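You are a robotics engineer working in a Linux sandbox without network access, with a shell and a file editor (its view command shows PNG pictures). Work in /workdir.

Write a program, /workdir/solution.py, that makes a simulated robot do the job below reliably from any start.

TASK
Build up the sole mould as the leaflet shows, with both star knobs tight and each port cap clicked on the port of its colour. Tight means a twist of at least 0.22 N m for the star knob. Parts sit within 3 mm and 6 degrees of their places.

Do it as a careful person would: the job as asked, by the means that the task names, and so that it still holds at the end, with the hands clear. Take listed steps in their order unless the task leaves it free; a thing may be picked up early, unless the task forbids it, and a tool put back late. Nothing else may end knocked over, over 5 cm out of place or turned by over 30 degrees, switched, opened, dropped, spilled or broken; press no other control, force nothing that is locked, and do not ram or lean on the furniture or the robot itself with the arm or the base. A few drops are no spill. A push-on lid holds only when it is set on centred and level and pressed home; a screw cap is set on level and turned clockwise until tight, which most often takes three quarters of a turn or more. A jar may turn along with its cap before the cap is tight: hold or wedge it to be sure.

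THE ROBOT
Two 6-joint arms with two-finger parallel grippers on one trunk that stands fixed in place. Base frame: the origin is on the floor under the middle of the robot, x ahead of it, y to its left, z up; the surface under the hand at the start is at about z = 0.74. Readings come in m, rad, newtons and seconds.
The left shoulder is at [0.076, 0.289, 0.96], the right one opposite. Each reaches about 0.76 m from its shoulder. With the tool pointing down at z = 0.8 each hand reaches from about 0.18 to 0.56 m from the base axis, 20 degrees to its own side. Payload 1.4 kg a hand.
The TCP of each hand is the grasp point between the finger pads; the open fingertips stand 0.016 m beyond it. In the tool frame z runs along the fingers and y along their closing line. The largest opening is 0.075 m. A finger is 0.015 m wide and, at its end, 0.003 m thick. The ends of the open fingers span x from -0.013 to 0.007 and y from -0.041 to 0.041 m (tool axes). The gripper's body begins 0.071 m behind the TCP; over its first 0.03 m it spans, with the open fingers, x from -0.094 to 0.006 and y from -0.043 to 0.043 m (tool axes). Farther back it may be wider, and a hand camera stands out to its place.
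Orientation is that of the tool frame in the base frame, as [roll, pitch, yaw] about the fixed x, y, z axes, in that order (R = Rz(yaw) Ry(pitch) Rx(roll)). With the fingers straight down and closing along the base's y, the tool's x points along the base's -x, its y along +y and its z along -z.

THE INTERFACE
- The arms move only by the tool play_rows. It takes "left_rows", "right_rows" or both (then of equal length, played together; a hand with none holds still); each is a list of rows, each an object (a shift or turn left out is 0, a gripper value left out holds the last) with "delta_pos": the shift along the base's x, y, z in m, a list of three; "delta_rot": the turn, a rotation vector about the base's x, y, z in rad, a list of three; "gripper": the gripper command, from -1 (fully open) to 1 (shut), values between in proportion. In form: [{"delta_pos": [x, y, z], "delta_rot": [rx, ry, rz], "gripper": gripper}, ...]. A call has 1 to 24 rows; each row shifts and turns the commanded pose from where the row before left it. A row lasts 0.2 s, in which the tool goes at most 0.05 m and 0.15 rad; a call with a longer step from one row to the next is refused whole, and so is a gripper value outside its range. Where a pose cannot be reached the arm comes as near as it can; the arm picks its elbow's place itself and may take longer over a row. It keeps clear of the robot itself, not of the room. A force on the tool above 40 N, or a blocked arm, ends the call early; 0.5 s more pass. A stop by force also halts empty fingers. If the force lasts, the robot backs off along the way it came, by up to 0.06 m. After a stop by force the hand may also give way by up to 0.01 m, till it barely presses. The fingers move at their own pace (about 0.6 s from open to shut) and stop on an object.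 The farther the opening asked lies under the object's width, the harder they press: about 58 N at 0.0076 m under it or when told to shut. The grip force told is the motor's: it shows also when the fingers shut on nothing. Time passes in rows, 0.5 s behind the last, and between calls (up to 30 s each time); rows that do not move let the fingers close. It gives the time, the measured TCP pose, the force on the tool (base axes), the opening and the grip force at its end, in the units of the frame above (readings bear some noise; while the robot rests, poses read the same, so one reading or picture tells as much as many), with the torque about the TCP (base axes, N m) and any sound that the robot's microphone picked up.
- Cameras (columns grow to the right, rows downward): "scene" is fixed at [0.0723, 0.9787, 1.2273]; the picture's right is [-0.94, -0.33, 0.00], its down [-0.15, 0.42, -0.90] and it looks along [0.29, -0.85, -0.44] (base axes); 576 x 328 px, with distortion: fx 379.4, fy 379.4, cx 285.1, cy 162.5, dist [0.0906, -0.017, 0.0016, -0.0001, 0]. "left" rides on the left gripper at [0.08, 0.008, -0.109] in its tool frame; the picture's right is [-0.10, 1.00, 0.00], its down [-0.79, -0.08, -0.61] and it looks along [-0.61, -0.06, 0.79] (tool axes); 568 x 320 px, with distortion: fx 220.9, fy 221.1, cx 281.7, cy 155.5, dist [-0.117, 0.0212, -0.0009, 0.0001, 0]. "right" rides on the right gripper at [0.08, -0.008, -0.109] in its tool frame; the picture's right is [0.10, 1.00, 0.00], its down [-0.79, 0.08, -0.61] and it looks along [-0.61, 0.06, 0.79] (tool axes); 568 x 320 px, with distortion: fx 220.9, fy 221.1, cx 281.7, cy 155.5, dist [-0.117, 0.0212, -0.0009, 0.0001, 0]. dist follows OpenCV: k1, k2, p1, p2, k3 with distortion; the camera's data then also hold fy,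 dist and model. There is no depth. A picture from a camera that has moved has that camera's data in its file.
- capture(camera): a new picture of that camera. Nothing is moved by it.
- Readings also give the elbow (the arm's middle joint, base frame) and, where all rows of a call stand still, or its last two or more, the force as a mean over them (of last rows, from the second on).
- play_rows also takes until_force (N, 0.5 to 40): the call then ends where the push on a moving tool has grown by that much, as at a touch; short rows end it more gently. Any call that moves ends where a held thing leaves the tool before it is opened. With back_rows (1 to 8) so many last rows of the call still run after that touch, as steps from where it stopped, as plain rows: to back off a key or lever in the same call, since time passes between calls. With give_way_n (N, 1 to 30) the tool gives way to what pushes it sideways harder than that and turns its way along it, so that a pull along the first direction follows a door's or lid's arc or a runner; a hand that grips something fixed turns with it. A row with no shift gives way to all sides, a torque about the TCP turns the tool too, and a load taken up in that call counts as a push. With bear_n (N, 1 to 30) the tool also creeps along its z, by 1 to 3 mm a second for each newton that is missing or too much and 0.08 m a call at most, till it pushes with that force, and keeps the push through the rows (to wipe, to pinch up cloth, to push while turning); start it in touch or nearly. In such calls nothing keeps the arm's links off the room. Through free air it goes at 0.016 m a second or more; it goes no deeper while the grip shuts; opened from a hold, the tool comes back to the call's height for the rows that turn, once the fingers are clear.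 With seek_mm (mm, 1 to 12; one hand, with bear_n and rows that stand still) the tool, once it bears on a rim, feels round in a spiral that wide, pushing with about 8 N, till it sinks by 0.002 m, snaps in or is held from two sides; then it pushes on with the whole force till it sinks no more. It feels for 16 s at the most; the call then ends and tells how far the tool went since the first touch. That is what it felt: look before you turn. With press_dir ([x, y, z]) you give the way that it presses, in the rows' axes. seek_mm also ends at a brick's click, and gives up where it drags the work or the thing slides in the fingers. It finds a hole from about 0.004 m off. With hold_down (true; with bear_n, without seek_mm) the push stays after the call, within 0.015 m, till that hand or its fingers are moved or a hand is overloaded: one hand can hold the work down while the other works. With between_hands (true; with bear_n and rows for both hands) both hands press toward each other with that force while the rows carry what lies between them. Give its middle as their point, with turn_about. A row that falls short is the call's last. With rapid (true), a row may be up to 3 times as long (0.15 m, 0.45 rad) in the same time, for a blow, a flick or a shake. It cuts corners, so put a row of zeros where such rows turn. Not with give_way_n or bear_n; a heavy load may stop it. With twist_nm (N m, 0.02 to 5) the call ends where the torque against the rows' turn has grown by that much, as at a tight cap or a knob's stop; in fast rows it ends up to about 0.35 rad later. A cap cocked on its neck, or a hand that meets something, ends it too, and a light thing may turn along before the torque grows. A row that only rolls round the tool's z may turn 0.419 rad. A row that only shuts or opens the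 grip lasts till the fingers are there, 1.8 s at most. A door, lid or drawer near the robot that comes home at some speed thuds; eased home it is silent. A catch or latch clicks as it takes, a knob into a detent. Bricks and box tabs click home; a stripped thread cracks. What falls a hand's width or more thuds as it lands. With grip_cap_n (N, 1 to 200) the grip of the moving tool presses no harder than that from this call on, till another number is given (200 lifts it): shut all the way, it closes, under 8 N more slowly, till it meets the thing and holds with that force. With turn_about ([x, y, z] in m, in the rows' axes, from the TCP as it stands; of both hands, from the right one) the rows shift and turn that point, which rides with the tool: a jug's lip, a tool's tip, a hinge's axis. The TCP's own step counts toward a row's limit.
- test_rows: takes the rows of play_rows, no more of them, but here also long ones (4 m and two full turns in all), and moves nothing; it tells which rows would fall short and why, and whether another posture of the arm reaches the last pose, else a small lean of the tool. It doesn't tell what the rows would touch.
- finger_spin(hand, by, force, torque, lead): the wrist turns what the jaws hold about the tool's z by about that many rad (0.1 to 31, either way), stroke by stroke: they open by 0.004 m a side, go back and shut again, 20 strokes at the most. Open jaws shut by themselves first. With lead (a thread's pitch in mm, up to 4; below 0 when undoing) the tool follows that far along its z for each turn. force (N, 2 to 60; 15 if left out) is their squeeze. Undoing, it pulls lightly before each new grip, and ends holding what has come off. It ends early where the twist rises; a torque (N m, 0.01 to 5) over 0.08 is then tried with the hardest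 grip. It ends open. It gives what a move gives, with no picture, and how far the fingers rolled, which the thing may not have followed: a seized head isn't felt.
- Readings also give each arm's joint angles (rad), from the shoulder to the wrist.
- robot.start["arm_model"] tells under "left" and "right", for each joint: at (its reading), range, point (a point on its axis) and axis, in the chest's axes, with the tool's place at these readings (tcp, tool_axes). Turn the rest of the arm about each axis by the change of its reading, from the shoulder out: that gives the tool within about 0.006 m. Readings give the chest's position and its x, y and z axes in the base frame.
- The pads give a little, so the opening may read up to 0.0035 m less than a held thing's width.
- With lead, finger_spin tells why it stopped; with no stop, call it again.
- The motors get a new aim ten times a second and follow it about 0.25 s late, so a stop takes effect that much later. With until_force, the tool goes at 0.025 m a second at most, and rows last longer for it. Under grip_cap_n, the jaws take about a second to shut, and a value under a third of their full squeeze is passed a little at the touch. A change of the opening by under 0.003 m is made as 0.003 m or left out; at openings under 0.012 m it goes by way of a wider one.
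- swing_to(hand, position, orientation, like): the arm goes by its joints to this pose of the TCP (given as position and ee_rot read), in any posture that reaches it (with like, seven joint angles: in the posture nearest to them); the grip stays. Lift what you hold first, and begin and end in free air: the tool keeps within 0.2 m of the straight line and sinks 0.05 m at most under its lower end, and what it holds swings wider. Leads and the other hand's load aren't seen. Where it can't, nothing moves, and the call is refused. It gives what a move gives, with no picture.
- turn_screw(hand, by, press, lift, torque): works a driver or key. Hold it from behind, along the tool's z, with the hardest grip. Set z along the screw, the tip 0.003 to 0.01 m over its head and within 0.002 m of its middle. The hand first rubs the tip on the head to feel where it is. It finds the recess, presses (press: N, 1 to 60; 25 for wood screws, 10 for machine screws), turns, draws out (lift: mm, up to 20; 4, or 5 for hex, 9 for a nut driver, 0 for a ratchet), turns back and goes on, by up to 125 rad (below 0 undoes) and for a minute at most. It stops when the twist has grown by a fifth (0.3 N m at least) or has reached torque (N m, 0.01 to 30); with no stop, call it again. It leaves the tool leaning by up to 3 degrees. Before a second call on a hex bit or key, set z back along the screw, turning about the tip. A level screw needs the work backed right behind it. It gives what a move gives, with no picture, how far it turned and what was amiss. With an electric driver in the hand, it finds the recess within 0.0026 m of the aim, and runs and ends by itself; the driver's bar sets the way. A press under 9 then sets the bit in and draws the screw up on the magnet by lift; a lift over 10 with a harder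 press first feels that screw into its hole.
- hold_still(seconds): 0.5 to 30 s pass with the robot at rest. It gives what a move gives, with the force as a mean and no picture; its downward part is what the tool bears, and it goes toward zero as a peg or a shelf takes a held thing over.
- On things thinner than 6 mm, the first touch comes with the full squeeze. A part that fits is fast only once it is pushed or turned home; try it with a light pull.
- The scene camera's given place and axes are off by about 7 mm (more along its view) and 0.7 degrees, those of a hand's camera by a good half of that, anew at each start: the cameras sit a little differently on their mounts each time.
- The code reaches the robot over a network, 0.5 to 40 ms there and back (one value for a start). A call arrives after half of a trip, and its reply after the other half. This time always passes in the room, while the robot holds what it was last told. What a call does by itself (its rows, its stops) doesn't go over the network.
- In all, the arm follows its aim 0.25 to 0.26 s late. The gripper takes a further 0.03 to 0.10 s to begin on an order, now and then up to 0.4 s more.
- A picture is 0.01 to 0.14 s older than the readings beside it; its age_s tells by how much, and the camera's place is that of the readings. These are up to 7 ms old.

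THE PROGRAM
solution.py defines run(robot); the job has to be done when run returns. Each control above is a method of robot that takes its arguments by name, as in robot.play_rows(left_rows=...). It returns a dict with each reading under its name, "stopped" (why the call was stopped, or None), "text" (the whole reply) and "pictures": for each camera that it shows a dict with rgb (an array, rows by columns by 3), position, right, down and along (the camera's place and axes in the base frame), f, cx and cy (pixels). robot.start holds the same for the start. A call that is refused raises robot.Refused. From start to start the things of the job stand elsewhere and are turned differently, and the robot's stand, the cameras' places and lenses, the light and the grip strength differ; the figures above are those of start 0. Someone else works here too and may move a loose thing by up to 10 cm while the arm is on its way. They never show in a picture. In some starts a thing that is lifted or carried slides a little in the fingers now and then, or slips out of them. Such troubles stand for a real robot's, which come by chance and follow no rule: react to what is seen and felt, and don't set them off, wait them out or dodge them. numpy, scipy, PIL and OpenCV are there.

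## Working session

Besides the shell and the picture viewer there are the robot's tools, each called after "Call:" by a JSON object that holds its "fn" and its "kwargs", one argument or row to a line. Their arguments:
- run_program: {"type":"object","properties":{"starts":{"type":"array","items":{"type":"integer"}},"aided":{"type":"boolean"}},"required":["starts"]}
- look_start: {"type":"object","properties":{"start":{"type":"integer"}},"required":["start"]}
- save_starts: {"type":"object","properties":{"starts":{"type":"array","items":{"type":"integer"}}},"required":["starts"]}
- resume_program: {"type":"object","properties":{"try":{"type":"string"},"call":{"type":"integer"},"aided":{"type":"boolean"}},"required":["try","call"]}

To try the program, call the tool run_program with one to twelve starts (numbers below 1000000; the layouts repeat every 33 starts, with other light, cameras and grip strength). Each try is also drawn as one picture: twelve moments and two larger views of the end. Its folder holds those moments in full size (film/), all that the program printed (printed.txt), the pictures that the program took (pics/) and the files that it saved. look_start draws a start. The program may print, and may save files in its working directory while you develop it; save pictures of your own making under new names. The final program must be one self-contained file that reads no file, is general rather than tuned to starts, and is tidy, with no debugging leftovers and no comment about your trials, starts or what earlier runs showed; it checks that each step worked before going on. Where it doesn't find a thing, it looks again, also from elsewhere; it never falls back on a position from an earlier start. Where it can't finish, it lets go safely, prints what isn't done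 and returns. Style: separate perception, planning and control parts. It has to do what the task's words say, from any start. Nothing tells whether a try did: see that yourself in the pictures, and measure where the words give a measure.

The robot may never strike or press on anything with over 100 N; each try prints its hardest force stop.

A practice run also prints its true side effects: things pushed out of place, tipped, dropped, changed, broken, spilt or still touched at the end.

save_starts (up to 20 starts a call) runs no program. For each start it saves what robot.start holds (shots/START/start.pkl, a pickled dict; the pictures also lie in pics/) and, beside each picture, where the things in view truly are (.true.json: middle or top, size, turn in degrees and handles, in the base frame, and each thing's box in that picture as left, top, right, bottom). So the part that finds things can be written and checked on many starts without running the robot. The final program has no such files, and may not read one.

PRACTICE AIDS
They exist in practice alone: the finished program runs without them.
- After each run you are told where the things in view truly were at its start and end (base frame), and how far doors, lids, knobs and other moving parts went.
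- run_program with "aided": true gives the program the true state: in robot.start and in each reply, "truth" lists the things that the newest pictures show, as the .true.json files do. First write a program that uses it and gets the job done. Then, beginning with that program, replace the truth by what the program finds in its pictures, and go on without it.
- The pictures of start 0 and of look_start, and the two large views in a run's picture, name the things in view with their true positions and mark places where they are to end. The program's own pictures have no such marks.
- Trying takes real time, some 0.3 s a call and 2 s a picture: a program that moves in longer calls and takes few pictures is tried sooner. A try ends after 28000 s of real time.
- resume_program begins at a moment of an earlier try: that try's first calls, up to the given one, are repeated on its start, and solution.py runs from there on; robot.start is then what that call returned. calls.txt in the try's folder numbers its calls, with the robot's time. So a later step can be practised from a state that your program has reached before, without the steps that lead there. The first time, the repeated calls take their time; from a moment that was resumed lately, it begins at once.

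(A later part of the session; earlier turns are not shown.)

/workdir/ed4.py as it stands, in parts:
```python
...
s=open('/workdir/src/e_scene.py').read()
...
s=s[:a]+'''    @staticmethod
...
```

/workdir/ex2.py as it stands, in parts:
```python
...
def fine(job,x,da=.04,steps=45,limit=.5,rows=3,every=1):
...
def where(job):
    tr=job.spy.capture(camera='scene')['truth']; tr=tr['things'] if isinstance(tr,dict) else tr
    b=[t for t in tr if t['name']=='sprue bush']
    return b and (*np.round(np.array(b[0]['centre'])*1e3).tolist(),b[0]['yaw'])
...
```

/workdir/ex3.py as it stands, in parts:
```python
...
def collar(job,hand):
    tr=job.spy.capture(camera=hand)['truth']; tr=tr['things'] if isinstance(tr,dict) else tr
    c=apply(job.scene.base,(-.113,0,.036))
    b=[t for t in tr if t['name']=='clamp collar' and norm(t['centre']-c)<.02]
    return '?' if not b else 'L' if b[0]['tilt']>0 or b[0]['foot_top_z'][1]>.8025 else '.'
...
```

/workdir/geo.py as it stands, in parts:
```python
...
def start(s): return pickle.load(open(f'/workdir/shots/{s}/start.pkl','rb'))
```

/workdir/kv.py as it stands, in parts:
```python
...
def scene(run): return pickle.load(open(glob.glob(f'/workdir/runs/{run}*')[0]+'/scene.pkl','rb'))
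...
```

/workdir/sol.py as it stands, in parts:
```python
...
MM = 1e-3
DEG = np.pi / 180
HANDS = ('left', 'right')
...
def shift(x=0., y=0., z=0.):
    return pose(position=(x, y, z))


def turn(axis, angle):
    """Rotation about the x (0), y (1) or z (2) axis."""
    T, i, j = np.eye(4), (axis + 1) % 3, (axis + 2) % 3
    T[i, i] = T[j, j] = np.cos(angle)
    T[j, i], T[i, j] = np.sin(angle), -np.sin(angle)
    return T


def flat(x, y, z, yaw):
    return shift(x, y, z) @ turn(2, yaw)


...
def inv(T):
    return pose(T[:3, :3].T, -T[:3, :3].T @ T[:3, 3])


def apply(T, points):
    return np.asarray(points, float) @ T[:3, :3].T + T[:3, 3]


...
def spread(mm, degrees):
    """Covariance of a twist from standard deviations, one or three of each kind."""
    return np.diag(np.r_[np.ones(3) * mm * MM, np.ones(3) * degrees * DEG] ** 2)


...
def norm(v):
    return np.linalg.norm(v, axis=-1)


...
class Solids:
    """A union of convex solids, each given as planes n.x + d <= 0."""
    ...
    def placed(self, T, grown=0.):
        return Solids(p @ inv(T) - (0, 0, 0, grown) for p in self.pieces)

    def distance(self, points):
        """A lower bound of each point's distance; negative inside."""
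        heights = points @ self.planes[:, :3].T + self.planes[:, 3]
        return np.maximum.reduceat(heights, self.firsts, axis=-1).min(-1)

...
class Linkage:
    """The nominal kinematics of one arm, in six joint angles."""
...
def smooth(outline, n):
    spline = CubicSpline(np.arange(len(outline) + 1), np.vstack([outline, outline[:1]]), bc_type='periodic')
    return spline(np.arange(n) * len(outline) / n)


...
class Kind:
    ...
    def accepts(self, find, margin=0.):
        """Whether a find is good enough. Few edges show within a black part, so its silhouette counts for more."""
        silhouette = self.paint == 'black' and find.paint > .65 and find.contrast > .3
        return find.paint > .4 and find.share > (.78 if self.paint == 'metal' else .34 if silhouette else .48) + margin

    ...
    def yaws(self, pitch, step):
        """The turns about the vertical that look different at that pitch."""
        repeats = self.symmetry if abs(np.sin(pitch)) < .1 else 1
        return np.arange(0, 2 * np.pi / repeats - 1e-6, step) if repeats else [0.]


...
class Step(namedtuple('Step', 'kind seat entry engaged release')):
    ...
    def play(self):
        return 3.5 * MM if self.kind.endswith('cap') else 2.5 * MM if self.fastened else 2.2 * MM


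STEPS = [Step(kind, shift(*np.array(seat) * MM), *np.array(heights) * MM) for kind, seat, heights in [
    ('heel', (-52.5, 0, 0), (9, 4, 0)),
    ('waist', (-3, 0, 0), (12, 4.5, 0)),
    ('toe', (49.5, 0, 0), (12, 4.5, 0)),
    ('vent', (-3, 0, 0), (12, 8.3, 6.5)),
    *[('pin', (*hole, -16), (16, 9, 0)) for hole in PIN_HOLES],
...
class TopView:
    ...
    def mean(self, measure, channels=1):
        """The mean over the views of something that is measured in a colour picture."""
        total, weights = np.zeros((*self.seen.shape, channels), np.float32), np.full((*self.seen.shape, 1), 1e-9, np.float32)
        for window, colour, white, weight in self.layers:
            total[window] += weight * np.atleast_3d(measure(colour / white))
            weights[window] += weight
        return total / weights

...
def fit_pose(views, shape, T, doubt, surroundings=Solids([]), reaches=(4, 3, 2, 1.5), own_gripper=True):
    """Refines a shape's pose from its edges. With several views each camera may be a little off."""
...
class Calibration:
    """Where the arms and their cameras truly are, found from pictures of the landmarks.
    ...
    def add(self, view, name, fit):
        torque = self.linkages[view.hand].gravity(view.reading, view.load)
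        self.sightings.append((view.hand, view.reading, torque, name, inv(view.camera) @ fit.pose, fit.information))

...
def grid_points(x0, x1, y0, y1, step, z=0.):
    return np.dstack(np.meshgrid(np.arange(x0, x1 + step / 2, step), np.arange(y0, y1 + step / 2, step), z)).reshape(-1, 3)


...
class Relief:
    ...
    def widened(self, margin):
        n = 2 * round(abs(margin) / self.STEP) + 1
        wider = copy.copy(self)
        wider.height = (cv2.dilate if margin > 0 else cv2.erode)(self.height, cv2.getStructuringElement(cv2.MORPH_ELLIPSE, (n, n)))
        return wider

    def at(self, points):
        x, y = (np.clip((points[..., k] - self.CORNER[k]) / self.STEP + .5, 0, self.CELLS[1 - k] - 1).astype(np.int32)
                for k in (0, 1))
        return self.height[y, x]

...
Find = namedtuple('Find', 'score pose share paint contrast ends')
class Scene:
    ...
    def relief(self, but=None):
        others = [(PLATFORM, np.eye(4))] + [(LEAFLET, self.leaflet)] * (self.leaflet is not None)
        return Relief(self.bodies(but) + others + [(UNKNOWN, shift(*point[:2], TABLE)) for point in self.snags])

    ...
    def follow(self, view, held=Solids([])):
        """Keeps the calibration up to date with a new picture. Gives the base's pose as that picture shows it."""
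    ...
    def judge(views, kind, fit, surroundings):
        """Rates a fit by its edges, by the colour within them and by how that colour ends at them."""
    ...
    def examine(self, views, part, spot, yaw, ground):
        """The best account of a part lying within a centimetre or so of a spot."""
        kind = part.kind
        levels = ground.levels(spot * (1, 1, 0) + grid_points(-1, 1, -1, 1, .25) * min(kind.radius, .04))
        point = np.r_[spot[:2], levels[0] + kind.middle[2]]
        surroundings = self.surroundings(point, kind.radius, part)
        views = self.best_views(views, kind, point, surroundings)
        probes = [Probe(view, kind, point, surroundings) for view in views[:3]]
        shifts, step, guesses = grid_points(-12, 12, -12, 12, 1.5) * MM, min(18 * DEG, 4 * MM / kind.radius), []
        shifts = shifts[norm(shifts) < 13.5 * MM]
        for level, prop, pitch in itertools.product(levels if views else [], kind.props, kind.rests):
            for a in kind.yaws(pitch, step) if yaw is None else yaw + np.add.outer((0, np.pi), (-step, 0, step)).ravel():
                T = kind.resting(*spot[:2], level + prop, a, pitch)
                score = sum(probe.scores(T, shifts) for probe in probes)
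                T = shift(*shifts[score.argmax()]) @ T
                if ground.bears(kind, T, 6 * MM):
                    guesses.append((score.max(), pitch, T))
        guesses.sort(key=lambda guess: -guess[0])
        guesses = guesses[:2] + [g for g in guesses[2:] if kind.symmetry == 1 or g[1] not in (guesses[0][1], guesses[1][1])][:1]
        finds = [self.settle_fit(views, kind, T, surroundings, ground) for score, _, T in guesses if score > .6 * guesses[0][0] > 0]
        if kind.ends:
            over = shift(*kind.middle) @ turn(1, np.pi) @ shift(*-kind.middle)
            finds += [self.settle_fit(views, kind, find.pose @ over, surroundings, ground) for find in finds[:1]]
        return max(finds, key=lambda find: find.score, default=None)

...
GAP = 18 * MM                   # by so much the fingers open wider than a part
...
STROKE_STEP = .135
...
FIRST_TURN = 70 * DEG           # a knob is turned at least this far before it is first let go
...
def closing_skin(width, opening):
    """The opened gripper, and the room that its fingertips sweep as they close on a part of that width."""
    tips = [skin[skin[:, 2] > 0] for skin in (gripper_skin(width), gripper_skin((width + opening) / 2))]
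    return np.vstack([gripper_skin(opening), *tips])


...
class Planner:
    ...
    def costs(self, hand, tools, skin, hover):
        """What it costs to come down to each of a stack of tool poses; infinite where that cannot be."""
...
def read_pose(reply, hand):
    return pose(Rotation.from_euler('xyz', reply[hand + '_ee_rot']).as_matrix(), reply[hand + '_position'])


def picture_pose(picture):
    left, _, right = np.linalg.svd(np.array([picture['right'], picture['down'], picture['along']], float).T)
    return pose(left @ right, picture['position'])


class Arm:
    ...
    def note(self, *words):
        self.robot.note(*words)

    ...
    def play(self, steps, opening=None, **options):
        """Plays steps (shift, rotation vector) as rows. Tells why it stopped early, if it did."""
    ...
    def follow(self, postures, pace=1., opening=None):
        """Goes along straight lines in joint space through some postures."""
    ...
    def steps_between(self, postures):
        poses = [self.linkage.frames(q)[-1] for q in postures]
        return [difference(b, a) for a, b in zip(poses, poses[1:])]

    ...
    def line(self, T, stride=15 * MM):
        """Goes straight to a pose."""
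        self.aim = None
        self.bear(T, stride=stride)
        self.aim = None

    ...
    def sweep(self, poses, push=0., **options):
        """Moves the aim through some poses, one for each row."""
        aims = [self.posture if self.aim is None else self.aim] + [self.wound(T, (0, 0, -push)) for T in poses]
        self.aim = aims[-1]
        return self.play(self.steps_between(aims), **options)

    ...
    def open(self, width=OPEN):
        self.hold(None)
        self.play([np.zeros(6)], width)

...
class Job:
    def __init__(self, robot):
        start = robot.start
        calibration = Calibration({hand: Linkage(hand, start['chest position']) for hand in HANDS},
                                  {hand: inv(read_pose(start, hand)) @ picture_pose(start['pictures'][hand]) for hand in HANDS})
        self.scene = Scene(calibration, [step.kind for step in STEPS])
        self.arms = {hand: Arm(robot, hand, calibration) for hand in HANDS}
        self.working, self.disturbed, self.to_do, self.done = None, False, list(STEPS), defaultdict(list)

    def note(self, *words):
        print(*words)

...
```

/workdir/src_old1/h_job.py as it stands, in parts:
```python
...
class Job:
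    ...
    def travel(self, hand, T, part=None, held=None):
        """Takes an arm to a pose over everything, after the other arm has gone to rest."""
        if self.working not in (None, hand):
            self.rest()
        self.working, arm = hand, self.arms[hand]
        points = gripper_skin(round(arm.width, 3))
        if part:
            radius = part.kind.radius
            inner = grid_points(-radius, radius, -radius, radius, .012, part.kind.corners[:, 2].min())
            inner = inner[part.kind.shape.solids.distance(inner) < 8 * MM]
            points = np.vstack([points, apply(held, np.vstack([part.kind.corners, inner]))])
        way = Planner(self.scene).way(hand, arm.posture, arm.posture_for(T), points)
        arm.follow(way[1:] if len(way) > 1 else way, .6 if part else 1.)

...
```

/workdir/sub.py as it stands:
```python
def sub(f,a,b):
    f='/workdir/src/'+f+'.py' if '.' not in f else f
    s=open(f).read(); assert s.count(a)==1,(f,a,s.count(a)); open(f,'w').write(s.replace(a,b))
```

```bash
cd /workdir && python release.py && awk 'length>124{print FILENAME":"FNR": "length}' src/*.py | wc -l; awk 'length>130 && !/self.note\(/{print FILENAME":"FNR":"$0}' src/*.py
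```

```text
unused def run
2647 lines; >120: 83 >130: 23 max 150
59
src/c_mould.py:184:    'knob': Kind(knob_shape(), 'black', 5, (0, 58, 90, 180), [((.95, 0, 18), 'x', 34.1), ((2, 0, 18), 'y', 35), ((3, 0, 12.5), 'z', 25)],
src/e_scene.py:110:        wider.height = (cv2.dilate if margin > 0 else cv2.erode)(self.height, cv2.getStructuringElement(cv2.MORPH_ELLIPSE, (n, n)))
src/e_scene.py:277:        for mask in ((red > 1.9 * green) & (red > 1.6 * blue) & (red > 60), (blue > 2 * red) & (blue > 1.4 * green) & (blue > 60)):
src/e_scene.py:386:        return Find((hits - .4 * fit.edges + 10 * ends) * paint, fit.pose, hits / max(fit.edges, 6 + 8 * len(views)), paint, contrast, ends)
src/e_scene.py:420:        finds = [self.settle_fit(views, kind, T, surroundings, ground) for score, _, T in guesses if score > .6 * guesses[0][0] > 0]
src/e_scene.py:499:        """The twists about the point of contact by which a held part may be seen to have slid: along its weight, or any way if it is heavy."""
src/e_scene.py:502:        moves = [unit(way * (1, 0, 1)) * length * MM for way in (-view.tool[2, :3], part.down) for length in np.arange(-5, 25.1, 1.25)]
src/e_scene.py:535:        slid = self.judge(views, kind, fit_pose(views, kind.shape, T, A @ spread(np.array([.8, .4, .8]), 1.5) @ A.T, reaches=(3, 2, 1.5)), Solids([]))
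src/e_scene.py:540:        """Fits a part that stands on its seat, or up to the height of its entry, or cocked there. Gives the find and its height."""
src/e_scene.py:603:            self.hints[name] = [(apply(f.pose, kind.middle), yaw_of(f.pose)) if f and f.paint > .3 else (spot, None) for spot, f in tried
src/e_scene.py:612:                top.free[near] = part.kind.shape.solids.placed(part.pose).distance(top.points[near] * (1, 1, 0) + middle * (0, 0, 1)) > 2 * MM
src/f_planning.py:88:        cost[ok] += np.maximum(*(linkage.strain(self.calibration.angles(hand, shift(z=lift) @ flat_tools[ok])) for lift in (0, hover)))
src/f_planning.py:116:            room = self.room(hand, np.vstack([np.linspace(a, b, 3 + int(norm(b - a) / .06)) for a, b in zip(across, across[1:])]), points)
src/f_planning.py:128:        tips = [(tilt, (FINGER[0, 2 if tilt > 0 else 1] if tilt else FINGER[0, 1:3].mean(), 0, FINGER[0, 0])) for tilt in range(-10, 41, 10)]
src/f_planning.py:129:        tools = np.array([tool_pose(point, yaw * DEG, tilt * DEG) @ shift(*-np.array(tip) * MM) for yaw in range(0, 360, 15) for tilt, tip in tips])
src/f_planning.py:140:            tools = np.array([tool_pose((0, 0, grip[2, 3]), yaw, tilt) @ shift(z=-5 * MM) for yaw in np.arange(0, -4 * np.pi, -STROKE_STEP)])
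src/f_planning.py:141:            easy = self.costs(hand, seat @ tools, closing_skin(width, width + GAP), hover=15 * MM) < .35 + (tilt / (35 * DEG)) ** 2
src/g_control.py:92:        fine = np.vstack([np.linspace(a, b, 2 + int(norm(b - a) / .05))[:-1] for a, b in zip(postures, postures[1:])] + [postures[-1]])
src/g_control.py:176:        self.wind([self.wound(shift(z=height + z) @ T, force, at) for z, force in ((0, 1.5 * bias), (-2 * MM, bias), (-2 * MM, 0 * bias))])
src/h_job.py:116:        view.base = self.scene.follow(view, part.kind.shape.solids.placed(view.tool @ part.grasp.held, 2 * MM) if part else Solids([]))
src/h_job.py:158:                      f'paint {find.paint:.2f} ends {find.ends:.1f} lean {lean_of(find.pose) / DEG:.0f} {(apply(find.pose, kind.middle) - spot) * 1e3}')
src/h_job.py:357:            height = arm.lower(T @ part.grasp.tool, apply(T, part.kind.middle), lambda height: 0 if height < 0 else 2 if heavy else 4,
src/h_job.py:407:        arm.sweep([T @ shift(z=-2 * MM) @ turn(2, -angle) @ part.grasp.tool for angle in np.arange(STROKE_STEP, FIRST_TURN, STROKE_STEP)], 3.)
src/h_job.py:537:            stroke = [base @ part.seat @ turn(2, -a) @ first for a in np.linspace(0, angle, 1 + int(np.ceil(angle / STROKE_STEP - 1e-6)))]
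```

```bash
cd /workdir && cp -r src src_old9 && awk 'length>120 && length<=130 && !/self.note\(/{print FILENAME":"FNR":"$0}' src/*.py | sed 's#src/##'; which black autopep8 yapf ruff 2>/dev/null
```

```text
b_robot.py:108:    points += [(x, y, z) for x, z in ((72, -112), (80, -106), (89, -100), (97, -109), (105, -120), (86, -136), (50, -116),
b_robot.py:151:        """Joint angles for one tool pose or a stack of them, limits aside; NaN beyond reach, which may be stretched a little."""
c_mould.py:61:    sides = [np.c_[x, np.interp(x, *s.T)] for s in sides for x in [np.linspace(max(x0, s[0, 0]), min(x1, s[-1, 0]), 300)]]
c_mould.py:63:    fine, coarse = (np.vstack([resampled(sides[0], step), resampled(sides[1], step)[::-1]]) - middle for step in (3, 14))
c_mould.py:76:    outline = np.vstack([curve, np.array([(94.9, .25), (94.9, 54.87), (-94.9, 54.87), (-94.9, .25)]) * side]) - (0, 42 * side)
c_mould.py:173:    'vent': Kind(Shape().cylinder(6.95, 0, 13.2, (1, 1), (.5, .5)).rim(circle(0, 0, 3.6, 10), 13.2, 99), 'brass', 0, (0, 90, 180),
c_mould.py:180:    'sprue': Kind(Shape().cylinder(5.9, 0, 8, (1.8, 1.8)).cylinder(12, 8, 22).hole(0, 0, 7, 22), 'brass', 0, (0, 50, 90, 180),
d_vision.py:174:        score = sum(Edges(v, shape, T, v.blockers + surroundings if own_gripper else surroundings).agreement(twists, blur)
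d_vision.py:201:                self.layers.append((window, colour[window].copy(), np.float32(view.white), weight[window][..., None].copy()))
d_vision.py:205:        total, weights = np.zeros((*self.seen.shape, channels), np.float32), np.full((*self.seen.shape, 1), 1e-9, np.float32)
d_vision.py:244:        matches = [Edges(v, shape, T @ from_twist(s), v.blockers + surroundings if own_gripper else surroundings).pair(reach)
d_vision.py:322:        J[:, own] = -adjoint(inv(mark)) @ np.c_[joints, adjoint(shift(*linkage.origin)), adjoint(camera), joints * torque]
d_vision.py:329:        _, J, noise = self.predict(view.hand, view.reading, self.linkages[view.hand].gravity(view.reading, view.load), name)
e_scene.py:63:    """Whether a picture shows a sharp step along a held pin in pose T; away from the fingers a true barrel is smooth."""
e_scene.py:74:    return np.dstack(np.meshgrid(np.arange(x0, x1 + step / 2, step), np.arange(y0, y1 + step / 2, step), z)).reshape(-1, 3)
e_scene.py:104:                cv2.fillConvexPoly(layer, cv2.convexHull(np.int32((cells - low) * 16)), float(points[:, 2].max()), shift=4)
e_scene.py:128:        """Whether a part in that pose lies on the relief, neither in it nor above it, if its place may be off by a margin."""
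e_scene.py:244:                fit = fit_pose([view], LANDMARKS[name], self.calibration.mark(name), spread(2, .5), reaches=(5, 3, 2, 1.5))
e_scene.py:319:            weights = np.c_[np.where(inside, 1, -2), 4 * has_rack * inside * (abs(points[:, 0] - RACK_SPRUE[0] * MM) < .015)]
e_scene.py:360:        worth = {v: v.shows(probes, v.blockers + surroundings).mean() ** 2 / norm(v.camera[:3, 3] - point) ** 2 for v in views}
e_scene.py:366:                worth[view] *= min(1, .5 + norm(unit(view.camera[:3, 3] - point) - unit(chosen[-1].camera[:3, 3] - point)))
e_scene.py:381:        ends = sum(end_evidence(view, kind, fit.pose, view.blockers + surroundings) for view in views) if kind.ends else 0
e_scene.py:391:        level = np.ptp(ground.widened(4 * MM).at(corners)) < MM and abs(corners[:, 2].min() - ground.at(corners[0])) < 2 * MM
e_scene.py:412:            for a in kind.yaws(pitch, step) if yaw is None else yaw + np.add.outer((0, np.pi), (-step, 0, step)).ravel():
e_scene.py:419:        guesses = guesses[:2] + [g for g in guesses[2:] if kind.symmetry == 1 or g[1] not in (guesses[0][1], guesses[1][1])][:1]
e_scene.py:448:                        for score, T in top.peaks(score * free, yaw, 5 if kind.paint == 'steel' else 3, .02) if score > .35)
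e_scene.py:504:        moves += list(np.roll(grid_points(-7.5, 10, -10, 10, 1.25), -1, 1) * MM) if kind.mass or kind.symmetry > 1 else []
e_scene.py:511:        """Fits a part between the fingers, once as it was held and once as it may have slid. Poses are in the tool frame.
e_scene.py:578:        others = [(p.kind, self.pose_of(p)) for p in self.parts if p is not but and not p.hand and self.pose_of(p) is not None]
e_scene.py:580:                   or (kind.shape.solids.placed(T).distance(apply(U, other.body)) < 0).mean() > .25 for other, U in others)
e_scene.py:616:        for find in sorted(filter(None, finds), key=lambda find: -find.share * min(find.paint, .7) * (1 + find.contrast)):
f_planning.py:21:    """The tool's pose in a part's frame, where in the tool frame the fingers touch, and their gap on and off the part."""
f_planning.py:48:        angles = np.arange(-165, 181, 15) if endwise else np.arange(-172.5, 181, 7.5) if tumbles else np.arange(-45, 46, 7.5)
f_planning.py:72:    """Rates tool poses and finds ways for the arms, against the scene as it stands. In a tight place it keeps less distance."""
f_planning.py:77:        self.margins = [(self.relief.widened(margin * MM), price) for margin, price in (TIGHT_MARGINS if tight else MARGINS)]
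f_planning.py:110:        options = itertools.product(np.arange(0, .15, .02), (False, True))      # a detour leads over the table's near edge
f_planning.py:130:        costs = {hand: self.costs(hand, shift(z=6 * MM) @ tools, gripper_skin(opening), hover=25 * MM) for hand in HANDS}
f_planning.py:137:        """The longest clockwise turn that a knob can be given: the hand, its first pose in the seat's frame, and the angle."""
f_planning.py:184:            cost[:, alike] = np.min([self.planner.costs(hand, shift(z=slack) @ tools[:, alike], skin, hover) + slack / (2 * MM)
f_planning.py:209:        crowding = (relief.at(points[:, None] + grid_points(-.05, .05, -.05, .05, .01)) - points[:, 2:]).clip(0, .03).mean(1)
f_planning.py:214:        """By pose and grasp, how a part is let go to come to rest in that pose; it may lean to spare the hand a steep tilt."""
f_planning.py:220:        turns[..., :3, :3] = Rotation.from_rotvec(lean.reshape(-1, 1) * (0, 1, 0)).as_matrix().reshape(*lean.shape, 3, 3)
f_planning.py:251:        take = {h: np.array([self.rate(h, T, self.grasps).min(0) for T in poses]) + [g.cost for g in self.grasps] for h in HANDS}
f_planning.py:262:        costs = [self.rate(hand, self.seat @ turn(2, angle) @ spins_of(self.kind), grasps, slacks, hover) for angle in turns]
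g_control.py:96:        stopped = self.play(self.steps_between(np.array([np.interp(at, times, column) for column in fine.T]).T), opening)
g_control.py:166:        The pushes act at a point and lean towards a bias, which is the last of them. Where it sticks, it bears down harder.
g_control.py:172:            self.wind([self.wound(shift(z=z) @ T, bias + way + push, at + (0, 0, height)) for z, way in zip(drops, ways)])
g_control.py:179:        """Pushes this way and that at a point while it bears down lightly, so that the work drops off any small ledge."""
g_control.py:196:        """Turns clockwise through some poses until the torque has grown by so much. Gives the angle, and whether it has."""
h_job.py:50:                                  {hand: inv(read_pose(start, hand)) @ picture_pose(start['pictures'][hand]) for hand in HANDS})
h_job.py:92:            points.append(apply(part.grasp.held, np.vstack([corners, inner[part.kind.shape.solids.distance(inner) < 8 * MM]])))
h_job.py:126:            return (strain + alike + (np.arccos(way[2]) / DEG - 38) ** 2 / 300 + .5 * (hand != self.working) - 4 * abs(way @ axis)
h_job.py:154:                      for T in last + [T for T in scene.rack_places(part.name) if norm((T[:3, 3] - spot)[:2]) < 15 * MM]]
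h_job.py:160:            if not find or not kind.accepts(find, -.15) or kind.accepts(find, .05) and (not kind.ends or find.ends > .7):
h_job.py:197:        by_seat = part.spot is not None and norm((part.spot - apply(scene.base @ step.seat, part.kind.middle))[:2]) < 15 * MM
h_job.py:299:        for width in np.linspace(arm.width, min(part.grasp.opening, part.grasp.width + 14 * MM), 5 if pressing else 2)[1:]:
h_job.py:327:        """Puts a part on a free spot, or else on whatever lies below. If it has slipped out, takes note of where that was."""
h_job.py:382:        """Takes a ring or the plate down its pins; a ring is kept to the outside. Tells whether it lies flat on its seat."""
h_job.py:451:        seats = sorted([s for s in STEPS if s.kind == step.kind][-len(parts):], key=lambda s: (self.scene.base @ s.seat)[1, 3])
h_job.py:555:        """Gives a knob some turns, or else makes it tight on its collar. After a failure it is looked at and tried anew."""
```

```bash
cd /workdir && cat > ed10.py <<'E'
from sub import sub
# docstrings
sub('b_robot','"""Joint angles for one tool pose or a stack of them, limits aside; NaN beyond reach, which may be stretched a little."""','"""Joint angles for a tool pose or a stack of them, limits aside; NaN beyond reach, which may be stretched."""')
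sub('e_scene','"""Whether a picture shows a sharp step along a held pin in pose T; away from the fingers a true barrel is smooth."""','"""Whether a picture shows a sharp step along a held pin in pose T; a true barrel is smooth."""')
sub('e_scene','"""Whether a part in that pose lies on the relief, neither in it nor above it, if its place may be off by a margin."""','"""Whether a part in that pose lies on the relief, neither in it nor above it, give or take a margin."""')
sub('e_scene','"""Fits a part between the fingers, once as it was held and once as it may have slid. Poses are in the tool frame.','"""Fits a part between the fingers, in the tool frame: once as it was held and once as it may have slid.')
sub('e_scene','"""The twists about the point of contact by which a held part may be seen to have slid: along its weight, or any way if it is heavy."""','"""The twists about the point of contact by which a held part may be seen to have slid.\n\n        It slides along its weight, or any way if it is heavy.\n        """')
sub('e_scene','"""Fits a part that stands on its seat, or up to the height of its entry, or cocked there. Gives the find and its height."""','"""Fits a part on its seat, or up to the height of its entry, or cocked there. Gives the find and its height."""')
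sub('f_planning','''"""The tool's pose in a part's frame, where in the tool frame the fingers touch, and their gap on and off the part."""''','''"""The tool's pose in a part's frame, where in the tool frame the fingers touch, and their gap on and off it."""''')
sub('f_planning','"""Rates tool poses and finds ways for the arms, against the scene as it stands. In a tight place it keeps less distance."""','"""Rates tool poses and finds ways for the arms in the scene as it stands. In a tight place it keeps closer."""')
sub('f_planning','''"""The longest clockwise turn that a knob can be given: the hand, its first pose in the seat's frame, and the angle."""''','''"""The longest clockwise turn for a knob: the hand, its first pose in the seat's frame, and the angle."""''')
sub('f_planning','"""By pose and grasp, how a part is let go to come to rest in that pose; it may lean to spare the hand a steep tilt."""','"""By pose and grasp, how a part is let go to come to rest in that pose; it may lean to spare the hand."""')
sub('f_planning',"        options = itertools.product(np.arange(0, .15, .02), (False, True))      # a detour leads over the table's near edge","        options = itertools.product(np.arange(0, .15, .02), (False, True))    # a detour leads over the near edge")
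sub('g_control','The pushes act at a point and lean towards a bias, which is the last of them. Where it sticks, it bears down harder.','The pushes act at a point and lean towards a bias, which is the last of them. Where it sticks, it bears down.')
sub('g_control','"""Pushes this way and that at a point while it bears down lightly, so that the work drops off any small ledge."""','"""Pushes this way and that while it bears down lightly, so that the work drops off any small ledge."""')
sub('g_control','"""Turns clockwise through some poses until the torque has grown by so much. Gives the angle, and whether it has."""','"""Turns clockwise through some poses until the torque has grown by so much. Gives the angle, and if it has."""')
sub('h_job','"""Puts a part on a free spot, or else on whatever lies below. If it has slipped out, takes note of where that was."""','"""Puts a part on a free spot, or else on whatever lies below. If it has slipped out, takes note of where."""')
sub('h_job','"""Takes a ring or the plate down its pins; a ring is kept to the outside. Tells whether it lies flat on its seat."""','"""Takes a ring or the plate down its pins; a ring is kept to the outside. Tells whether it lies flat."""')
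sub('h_job','"""Gives a knob some turns, or else makes it tight on its collar. After a failure it is looked at and tried anew."""','"""Gives a knob some turns, or else makes it tight. After a failure it is looked at and tried anew."""')
# lines that read better in two statements
sub('e_scene',"""        wider.height = (cv2.dilate if margin > 0 else cv2.erode)(self.height, cv2.getStructuringElement(cv2.MORPH_ELLIPSE, (n, n)))
""","""        disc = cv2.getStructuringElement(cv2.MORPH_ELLIPSE, (n, n))
        wider.height = (cv2.dilate if margin > 0 else cv2.erode)(self.height, disc)
""")
sub('e_scene',"""        slid = self.judge(views, kind, fit_pose(views, kind.shape, T, A @ spread(np.array([.8, .4, .8]), 1.5) @ A.T, reaches=(3, 2, 1.5)), Solids([]))
""","""        fit = fit_pose(views, kind.shape, T, A @ spread(np.array([.8, .4, .8]), 1.5) @ A.T, reaches=(3, 2, 1.5))
        slid = self.judge(views, kind, fit, Solids([]))
""")
sub('e_scene',"""        return Find((hits - .4 * fit.edges + 10 * ends) * paint, fit.pose, hits / max(fit.edges, 6 + 8 * len(views)), paint, contrast, ends)
""","""        share = hits / max(fit.edges, 6 + 8 * len(views))
        return Find((hits - .4 * fit.edges + 10 * ends) * paint, fit.pose, share, paint, contrast, ends)
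""")
sub('e_scene',"""                top.free[near] = part.kind.shape.solids.placed(part.pose).distance(top.points[near] * (1, 1, 0) + middle * (0, 0, 1)) > 2 * MM
""","""                points = top.points[near] * (1, 1, 0) + middle * (0, 0, 1)
                top.free[near] = part.kind.shape.solids.placed(part.pose).distance(points) > 2 * MM
""")
sub('e_scene',"""        level = np.ptp(ground.widened(4 * MM).at(corners)) < MM and abs(corners[:, 2].min() - ground.at(corners[0])) < 2 * MM
""","""        gap = corners[:, 2].min() - ground.at(corners[0])
        level = np.ptp(ground.widened(4 * MM).at(corners)) < MM and abs(gap) < 2 * MM
""")
sub('e_scene',"""            for a in kind.yaws(pitch, step) if yaw is None else yaw + np.add.outer((0, np.pi), (-step, 0, step)).ravel():
""","""            for a in kind.yaws(pitch, step) if yaw is None else yaw + np.add.outer((0, np.pi), (-step, 0, step)).flat:
""") if False else None
sub('e_scene',"""            for a in kind.yaws(pitch, step) if yaw is None else yaw + np.add.outer((0, np.pi), (-step, 0, step)).ravel():
""","""            for a in kind.yaws(pitch, step) if yaw is None else yaw + askew:
""")
sub('e_scene',"""        shifts = shifts[norm(shifts) < 13.5 * MM]
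""","""        shifts, askew = shifts[norm(shifts) < 13.5 * MM], np.add.outer((0, np.pi), (-step, 0, step)).ravel()
""")
sub('e_scene',"""        moves += list(np.roll(grid_points(-7.5, 10, -10, 10, 1.25), -1, 1) * MM) if kind.mass or kind.symmetry > 1 else []
""","""        if kind.mass or kind.symmetry > 1:
            moves += list(np.roll(grid_points(-7.5, 10, -10, 10, 1.25), -1, 1) * MM)
""")
sub('f_planning',"""        angles = np.arange(-165, 181, 15) if endwise else np.arange(-172.5, 181, 7.5) if tumbles else np.arange(-45, 46, 7.5)
        if endwise and not kind.symmetry:
            angles = (-90, -30, 0, 30, 90)
""","""        if endwise:
            angles = np.arange(-165, 181, 15) if kind.symmetry else (-90, -30, 0, 30, 90)
        else:
            angles = np.arange(-172.5, 181, 7.5) if tumbles else np.arange(-45, 46, 7.5)
""")
sub('f_planning',"""            room = self.room(hand, np.vstack([np.linspace(a, b, 3 + int(norm(b - a) / .06)) for a, b in zip(across, across[1:])]), points)
""","""            legs = [np.linspace(a, b, 3 + int(norm(b - a) / .06)) for a, b in zip(across, across[1:])]
            room = self.room(hand, np.vstack(legs), points)
""")
sub('f_planning',"""            easy = self.costs(hand, seat @ tools, closing_skin(width, width + GAP), hover=15 * MM) < .35 + (tilt / (35 * DEG)) ** 2
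""","""            cost = self.costs(hand, seat @ tools, closing_skin(width, width + GAP), hover=15 * MM)
            easy = cost < .35 + (tilt / (35 * DEG)) ** 2
""")
sub('f_planning',"""        crowding = (relief.at(points[:, None] + grid_points(-.05, .05, -.05, .05, .01)) - points[:, 2:]).clip(0, .03).mean(1)
""","""        around = relief.at(points[:, None] + grid_points(-.05, .05, -.05, .05, .01))
        crowding = (around - points[:, 2:]).clip(0, .03).mean(1)
""")
sub('f_planning',"""        turns[..., :3, :3] = Rotation.from_rotvec(lean.reshape(-1, 1) * (0, 1, 0)).as_matrix().reshape(*lean.shape, 3, 3)
""","""        rotations = Rotation.from_rotvec(lean.reshape(-1, 1) * (0, 1, 0))
        turns[..., :3, :3] = rotations.as_matrix().reshape(*lean.shape, 3, 3)
""")
sub('g_control',"""        stopped = self.play(self.steps_between(np.array([np.interp(at, times, column) for column in fine.T]).T), opening)
""","""        timed = np.array([np.interp(at, times, column) for column in fine.T]).T
        stopped = self.play(self.steps_between(timed), opening)
""")
sub('h_job',"""        view.base = self.scene.follow(view, part.kind.shape.solids.placed(view.tool @ part.grasp.held, 2 * MM) if part else Solids([]))
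""","""        held = part.kind.shape.solids.placed(view.tool @ part.grasp.held, 2 * MM) if part else Solids([])
        view.base = self.scene.follow(view, held)
""")
sub('h_job',"""            points.append(apply(part.grasp.held, np.vstack([corners, inner[part.kind.shape.solids.distance(inner) < 8 * MM]])))
""","""            inner = inner[part.kind.shape.solids.distance(inner) < 8 * MM]
            points.append(apply(part.grasp.held, np.vstack([corners, inner])))
""")
sub('h_job',"""            if not find or not kind.accepts(find, -.15) or kind.accepts(find, .05) and (not kind.ends or find.ends > .7):
                break
""","""            hopeless = not find or not kind.accepts(find, -.15)
            if hopeless or kind.accepts(find, .05) and (not kind.ends or find.ends > .7):
                break
""")
sub('h_job',"""        by_seat = part.spot is not None and norm((part.spot - apply(scene.base @ step.seat, part.kind.middle))[:2]) < 15 * MM
        if by_seat and step.kind != 'knob':
""","""        home = apply(scene.base @ step.seat, part.kind.middle)
        if part.spot is not None and norm((part.spot - home)[:2]) < 15 * MM and step.kind != 'knob':
""")
sub('h_job',"""        for width in np.linspace(arm.width, min(part.grasp.opening, part.grasp.width + 14 * MM), 5 if pressing else 2)[1:]:
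""","""        opening = min(part.grasp.opening, part.grasp.width + 14 * MM)
        for width in np.linspace(arm.width, opening, 5 if pressing else 2)[1:]:
""")
sub('h_job',"""        seats = sorted([s for s in STEPS if s.kind == step.kind][-len(parts):], key=lambda s: (self.scene.base @ s.seat)[1, 3])
""","""        seats = [s for s in STEPS if s.kind == step.kind][-len(parts):]
        seats.sort(key=lambda s: (self.scene.base @ s.seat)[1, 3])
""")
sub('h_job',"""            stroke = [base @ part.seat @ turn(2, -a) @ first for a in np.linspace(0, angle, 1 + int(np.ceil(angle / STROKE_STEP - 1e-6)))]
""","""            rows = int(np.ceil(angle / STROKE_STEP - 1e-6))
            stroke = [base @ part.seat @ turn(2, -a) @ first for a in np.linspace(0, angle, 1 + rows)]
""")
sub('h_job',"""        arm.sweep([T @ shift(z=-2 * MM) @ turn(2, -angle) @ part.grasp.tool for angle in np.arange(STROKE_STEP, FIRST_TURN, STROKE_STEP)], 3.)
""","""        angles = np.arange(STROKE_STEP, FIRST_TURN, STROKE_STEP)
        arm.sweep([T @ shift(z=-2 * MM) @ turn(2, -angle) @ part.grasp.tool for angle in angles], 3.)
""")
sub('h_job',"""        calibration = Calibration({hand: Linkage(hand, start['chest position']) for hand in HANDS},
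                                  {hand: inv(read_pose(start, hand)) @ picture_pose(start['pictures'][hand]) for hand in HANDS})
""","""        mounts = {hand: inv(read_pose(start, hand)) @ picture_pose(start['pictures'][hand]) for hand in HANDS}
        calibration = Calibration({hand: Linkage(hand, start['chest position']) for hand in HANDS}, mounts)
""")
E
python ed10.py; cat > wrap.py <<'E'
import ast,glob,io,tokenize,re
def breaks(text,k):
    """candidates (cost, col, indent) in physical line k (1-based)"""
    stack=[];out=[];line=text.split('\n')[k-1]
    toks=list(tokenize.generate_tokens(io.StringIO(text).readline))
    for a,t in zip([None]+toks,toks):
        if t.start[0]==k and stack and a.end[0]==k and a.end[1]<t.start[1]:
            kind=0 if t.string=='for' else .6 if a.string==',' else .8 if t.string=='if' else 1 if t.string in('and','or') else 1.5 if t.string in '+-' else None
            if kind is not None:
                ind=stack[-1]; first=len(line[:t.start[1]].rstrip()); second=ind+len(line)-t.start[1]
                if first<=120 and second<=120 and first-ind>8: out.append((2*len(stack)+kind-first/200,t.start[1],ind))
        if t.type==tokenize.OP and t.string in '([{': stack.append(t.end[1])
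        if t.type==tokenize.OP and t.string in ')]}': stack.pop()
    return out
for f in sorted(glob.glob('src/*.py')):
    text=open(f).read(); before=ast.dump(ast.parse(text)); k=0
    while k<len(text.split('\n')):
        L=text.split('\n'); l=L[k]; k+=1
        if len(l)>120 and 'self.note(' not in l and not l.lstrip().startswith("f'"):
            c=breaks(text,k)
            if not c: print('MANUAL',f,k,l); continue
            _,col,ind=min(c); L[k-1:k]=[l[:col].rstrip(),' '*ind+l[col:]]; text='\n'.join(L); print('\n'.join(L[k-1:k+2 if L[k].rstrip().endswith(',') else k+1]))
    assert ast.dump(ast.parse(text))==before; open(f,'w').write(text)
E
python wrap.py
```

```text
    points += [(x, y, z)
               for x, z in ((72, -112), (80, -106), (89, -100), (97, -109), (105, -120), (86, -136), (50, -116),
                                      (30, -116)) for y in (-22, -11, 0, 11, 22)]
    sides = [np.c_[x, np.interp(x, *s.T)] for s in sides
             for x in [np.linspace(max(x0, s[0, 0]), min(x1, s[-1, 0]), 300)]]
    fine, coarse = (np.vstack([resampled(sides[0], step), resampled(sides[1], step)[::-1]]) - middle
                    for step in (3, 14))
    outline = np.vstack([curve, np.array([(94.9, .25), (94.9, 54.87), (-94.9, 54.87),
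                                          (-94.9, .25)]) * side]) - (0, 42 * side)
    'vent': Kind(Shape().cylinder(6.95, 0, 13.2, (1, 1), (.5, .5)).rim(circle(0, 0, 3.6, 10), 13.2, 99), 'brass', 0,
                 (0, 90, 180),
                 round_grips(13.8, (4, 7, 10), 13.2), leeway=22, ends=(13.2, 0, 5.2)),
    'sprue': Kind(Shape().cylinder(5.9, 0, 8, (1.8, 1.8)).cylinder(12, 8, 22).hole(0, 0, 7, 22), 'brass', 0,
                  (0, 50, 90, 180),
                  round_grips(24, (12, 15)) + [((4, 0, 11), 'z', 22)], leeway=8, bore=16),
    'knob': Kind(knob_shape(), 'black', 5, (0, 58, 90, 180),
                 [((.95, 0, 18), 'x', 34.1), ((2, 0, 18), 'y', 35), ((3, 0, 12.5), 'z', 25)],
                 leeway=12, painted=slice(1, None)),
        score = sum(Edges(v, shape, T,
                          v.blockers + surroundings if own_gripper else surroundings).agreement(twists, blur)
                self.layers.append((window, colour[window].copy(), np.float32(view.white),
                                    weight[window][..., None].copy()))
        total, weights = np.zeros((*self.seen.shape, channels), np.float32), np.full((*self.seen.shape, 1), 1e-9,
                                                                                     np.float32)
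        matches = [Edges(v, shape, T @ from_twist(s),
                         v.blockers + surroundings if own_gripper else surroundings).pair(reach)
        J[:, own] = -adjoint(inv(mark)) @ np.c_[joints, adjoint(shift(*linkage.origin)), adjoint(camera),
                                                joints * torque]
        _, J, noise = self.predict(view.hand, view.reading, self.linkages[view.hand].gravity(view.reading, view.load),
                                   name)
    return np.dstack(np.meshgrid(np.arange(x0, x1 + step / 2, step), np.arange(y0, y1 + step / 2, step),
                                 z)).reshape(-1, 3)
                cv2.fillConvexPoly(layer, cv2.convexHull(np.int32((cells - low) * 16)), float(points[:, 2].max()),
                                   shift=4)
                fit = fit_pose([view], LANDMARKS[name], self.calibration.mark(name), spread(2, .5),
                               reaches=(5, 3, 2, 1.5))
        for mask in ((red > 1.9 * green) & (red > 1.6 * blue) & (red > 60),
                     (blue > 2 * red) & (blue > 1.4 * green) & (blue > 60)):
            weights = np.c_[np.where(inside, 1, -2),
                            4 * has_rack * inside * (abs(points[:, 0] - RACK_SPRUE[0] * MM) < .015)]
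        worth = {v: v.shows(probes, v.blockers + surroundings).mean() ** 2 / norm(v.camera[:3, 3] - point) ** 2
                 for v in views}
                worth[view] *= min(1, .5 + norm(unit(view.camera[:3, 3] - point)
                                                - unit(chosen[-1].camera[:3, 3] - point)))
        ends = sum(end_evidence(view, kind, fit.pose, view.blockers + surroundings)
                   for view in views) if kind.ends else 0
        guesses = guesses[:2] + [g for g in guesses[2:]
                                 if kind.symmetry == 1 or g[1] not in (guesses[0][1], guesses[1][1])][:1]
        finds = [self.settle_fit(views, kind, T, surroundings, ground)
                 for score, _, T in guesses if score > .6 * guesses[0][0] > 0]
                        for score, T in top.peaks(score * free, yaw, 5 if kind.paint == 'steel' else 3, .02)
                        if score > .35)
        moves = [unit(way * (1, 0, 1)) * length * MM for way in (-view.tool[2, :3], part.down)
                 for length in np.arange(-5, 25.1, 1.25)]
        others = [(p.kind, self.pose_of(p))
                  for p in self.parts if p is not but and not p.hand and self.pose_of(p) is not None]
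                   or (kind.shape.solids.placed(T).distance(apply(U, other.body)) < 0).mean() > .25
                   for other, U in others)
            self.hints[name] = [(apply(f.pose, kind.middle), yaw_of(f.pose)) if f and f.paint > .3 else (spot, None)
                                for spot, f in tried
        for find in sorted(filter(None, finds),
                           key=lambda find: -find.share * min(find.paint, .7) * (1 + find.contrast)):
        self.margins = [(self.relief.widened(margin * MM), price)
                        for margin, price in (TIGHT_MARGINS if tight else MARGINS)]
        cost[ok] += np.maximum(*(linkage.strain(self.calibration.angles(hand, shift(z=lift) @ flat_tools[ok]))
                                 for lift in (0, hover)))
        tips = [(tilt, (FINGER[0, 2 if tilt > 0 else 1] if tilt else FINGER[0, 1:3].mean(), 0, FINGER[0, 0]))
                for tilt in range(-10, 41, 10)]
        tools = np.array([tool_pose(point, yaw * DEG, tilt * DEG) @ shift(*-np.array(tip) * MM)
                          for yaw in range(0, 360, 15) for tilt, tip in tips])
        costs = {hand: self.costs(hand, shift(z=6 * MM) @ tools, gripper_skin(opening), hover=25 * MM)
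                 for hand in HANDS}
            tools = np.array([tool_pose((0, 0, grip[2, 3]), yaw, tilt) @ shift(z=-5 * MM)
                              for yaw in np.arange(0, -4 * np.pi, -STROKE_STEP)])
            cost[:, alike] = np.min([self.planner.costs(hand, shift(z=slack) @ tools[:, alike], skin, hover)
                                     + slack / (2 * MM)
        take = {h: np.array([self.rate(h, T, self.grasps).min(0) for T in poses]) + [g.cost for g in self.grasps]
                for h in HANDS}
        costs = [self.rate(hand, self.seat @ turn(2, angle) @ spins_of(self.kind), grasps, slacks, hover)
                 for angle in turns]
        fine = np.vstack([np.linspace(a, b, 2 + int(norm(b - a) / .05))[:-1] for a, b in zip(postures, postures[1:])]
                         + [postures[-1]])
            self.wind([self.wound(shift(z=z) @ T, bias + way + push, at + (0, 0, height))
                       for z, way in zip(drops, ways)])
        self.wind([self.wound(shift(z=height + z) @ T, force, at)
                   for z, force in ((0, 1.5 * bias), (-2 * MM, bias), (-2 * MM, 0 * bias))])
            return (strain + alike + (np.arccos(way[2]) / DEG - 38) ** 2 / 300 + .5 * (hand != self.working)
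                    - 4 * abs(way @ axis)
                      for T in last
                      + [T for T in scene.rack_places(part.name) if norm((T[:3, 3] - spot)[:2]) < 15 * MM]]
            height = arm.lower(T @ part.grasp.tool, apply(T, part.kind.middle),
                               lambda height: 0 if height < 0 else 2 if heavy else 4,
                               step.engaged - 2 * MM if heavy else step.release or -np.inf)
```

```bash
cd /workdir && grep -n -B3 -A4 "points += \[(x, y, z)$" src/b_robot.py; sed -n 165,182p src/d_vision.py; sed -n 198,212p src/d_vision.py; sed -n 238,252p src/d_vision.py; grep -n -B6 -A3 "gravity(view.reading, view.load),$" src/d_vision.py; grep -n -A3 "self.hints\[name\] =" src/e_scene.py; grep -n -B2 -A3 "+ slack / (2" src/f_planning.py;  grep -n -B3 -A2 -- "- 4 \* abs(way" src/h_job.py
```

```text
105-    points += [(x, y, -66) for x in np.linspace(-98, 10, 10) for y in np.linspace(-45, 45, 9)]
106-    points += [(*p, z) for p in np.vstack([body, along(body, 16)[0]]) for z in (-85, -105)]
107-    points += [(*p, z) for p in circle(-44, 0, 40, 14) for z in (-130, -160, -190)]
108:    points += [(x, y, z)
109-               for x, z in ((72, -112), (80, -106), (89, -100), (97, -109), (105, -120), (86, -136), (50, -116),
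110-                                      (30, -116)) for y in (-22, -11, 0, 11, 22)]
111-    return np.array(points) * MM
112-
    return np.c_[x * x - y * y, 2 * x * y]


def search_pose(views, shape, T, doubt, surroundings=Solids([]), blurs=(4, 3, 2, 1.5, 1), own_gripper=True):
    """Narrows a widely uncertain pose down by scoring random poses against the pictures' edges."""
    random = np.random.default_rng(0)
    for blur in blurs:
        twists = random.multivariate_normal(np.zeros(6), doubt, 3000 if blur == blurs[0] else 1000)
        twists[0] = 0
        score = sum(Edges(v, shape, T,
                          v.blockers + surroundings if own_gripper else surroundings).agreement(twists, blur)
                    for v in views)
        best = twists[np.argsort(-score, kind='stable')[:12]]
        T, doubt = T @ from_twist(best[0]), (best - best[0]).T @ (best - best[0]) / 12 + doubt / 25
    return T


class TopView:
            weight = cv2.erode(quality * (quality > .25 * best), np.ones((3, 3)))
            x, y, width, height = cv2.boundingRect(np.uint8(weight > 0))
            if min(width, height) > 4:
                window = np.s_[y:y + height, x:x + width]
                self.layers.append((window, colour[window].copy(), np.float32(view.white),
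                                    weight[window][..., None].copy()))

    def mean(self, measure, channels=1):
        """The mean over the views of something that is measured in a colour picture."""
        total, weights = np.zeros((*self.seen.shape, channels), np.float32), np.full((*self.seen.shape, 1), 1e-9,
                                                                                     np.float32)
        for window, colour, white, weight in self.layers:
            total[window] += weight * np.atleast_3d(measure(colour / white))
            weights[window] += weight
        return total / weights
Fit = namedtuple('Fit', 'pose information hits edges')
PICTURE_NOISE = spread(.3, .08)


def fit_pose(views, shape, T, doubt, surroundings=Solids([]), reaches=(4, 3, 2, 1.5), own_gripper=True):
    """Refines a shape's pose from its edges. With several views each camera may be a little off."""
    start, prior = T, np.linalg.inv(doubt)
    slack = [np.zeros(6) for _ in views]
    for reach in reaches:
        matches = [Edges(v, shape, T @ from_twist(s),
                         v.blockers + surroundings if own_gripper else surroundings).pair(reach)
                   for v, s in zip(views, slack)]
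        for _ in range(3):
            information, pull, parts = np.zeros((6, 6)), np.zeros(6), []
            for match, s in zip(matches, slack):
328-        J[:, self.columns(name)] = np.eye(6)[:, [0, 1, 5]]
329-        A = adjoint(inv(mark) @ frames[-1])
330-        return inv(camera) @ mark, J, A @ PICTURE_NOISE @ A.T
331-
332-    def doubt_of(self, view, name):
333-        """The covariance of a landmark's pose as this view should show it."""
334:        _, J, noise = self.predict(view.hand, view.reading, self.linkages[view.hand].gravity(view.reading, view.load),
335-                                   name)
336-        return J @ self.covariance @ J.T + noise
337-
625:            self.hints[name] = [(apply(f.pose, kind.middle), yaw_of(f.pose)) if f and f.paint > .3 else (spot, None)
626-                                for spot, f in tried
627-                                if (missing or f and kind.accepts(f, -.1)) and not (f and self.taken(kind, f.pose))][:5]
628-
192-            alike, skin = widths == width, closing_skin(width, opening)
193-            cost[:, alike] = np.min([self.planner.costs(hand, shift(z=slack) @ tools[:, alike], skin, hover)
194:                                     + slack / (2 * MM)
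195-                                     for slack in slacks], 0)
196-        return cost
197-
126-            strain, hand, T, way = option
127-            alike = sum(3 * max(0, 1 - norm(way - unit(view.camera[:3, 3] - point))) for view in views)
128-            return (strain + alike + (np.arccos(way[2]) / DEG - 38) ** 2 / 300 + .5 * (hand != self.working)
129:                    - 4 * abs(way @ axis)
130-                    + .1 * norm(self.scene.calibration.angles(hand, T) - self.arms[hand].posture))
131-
```

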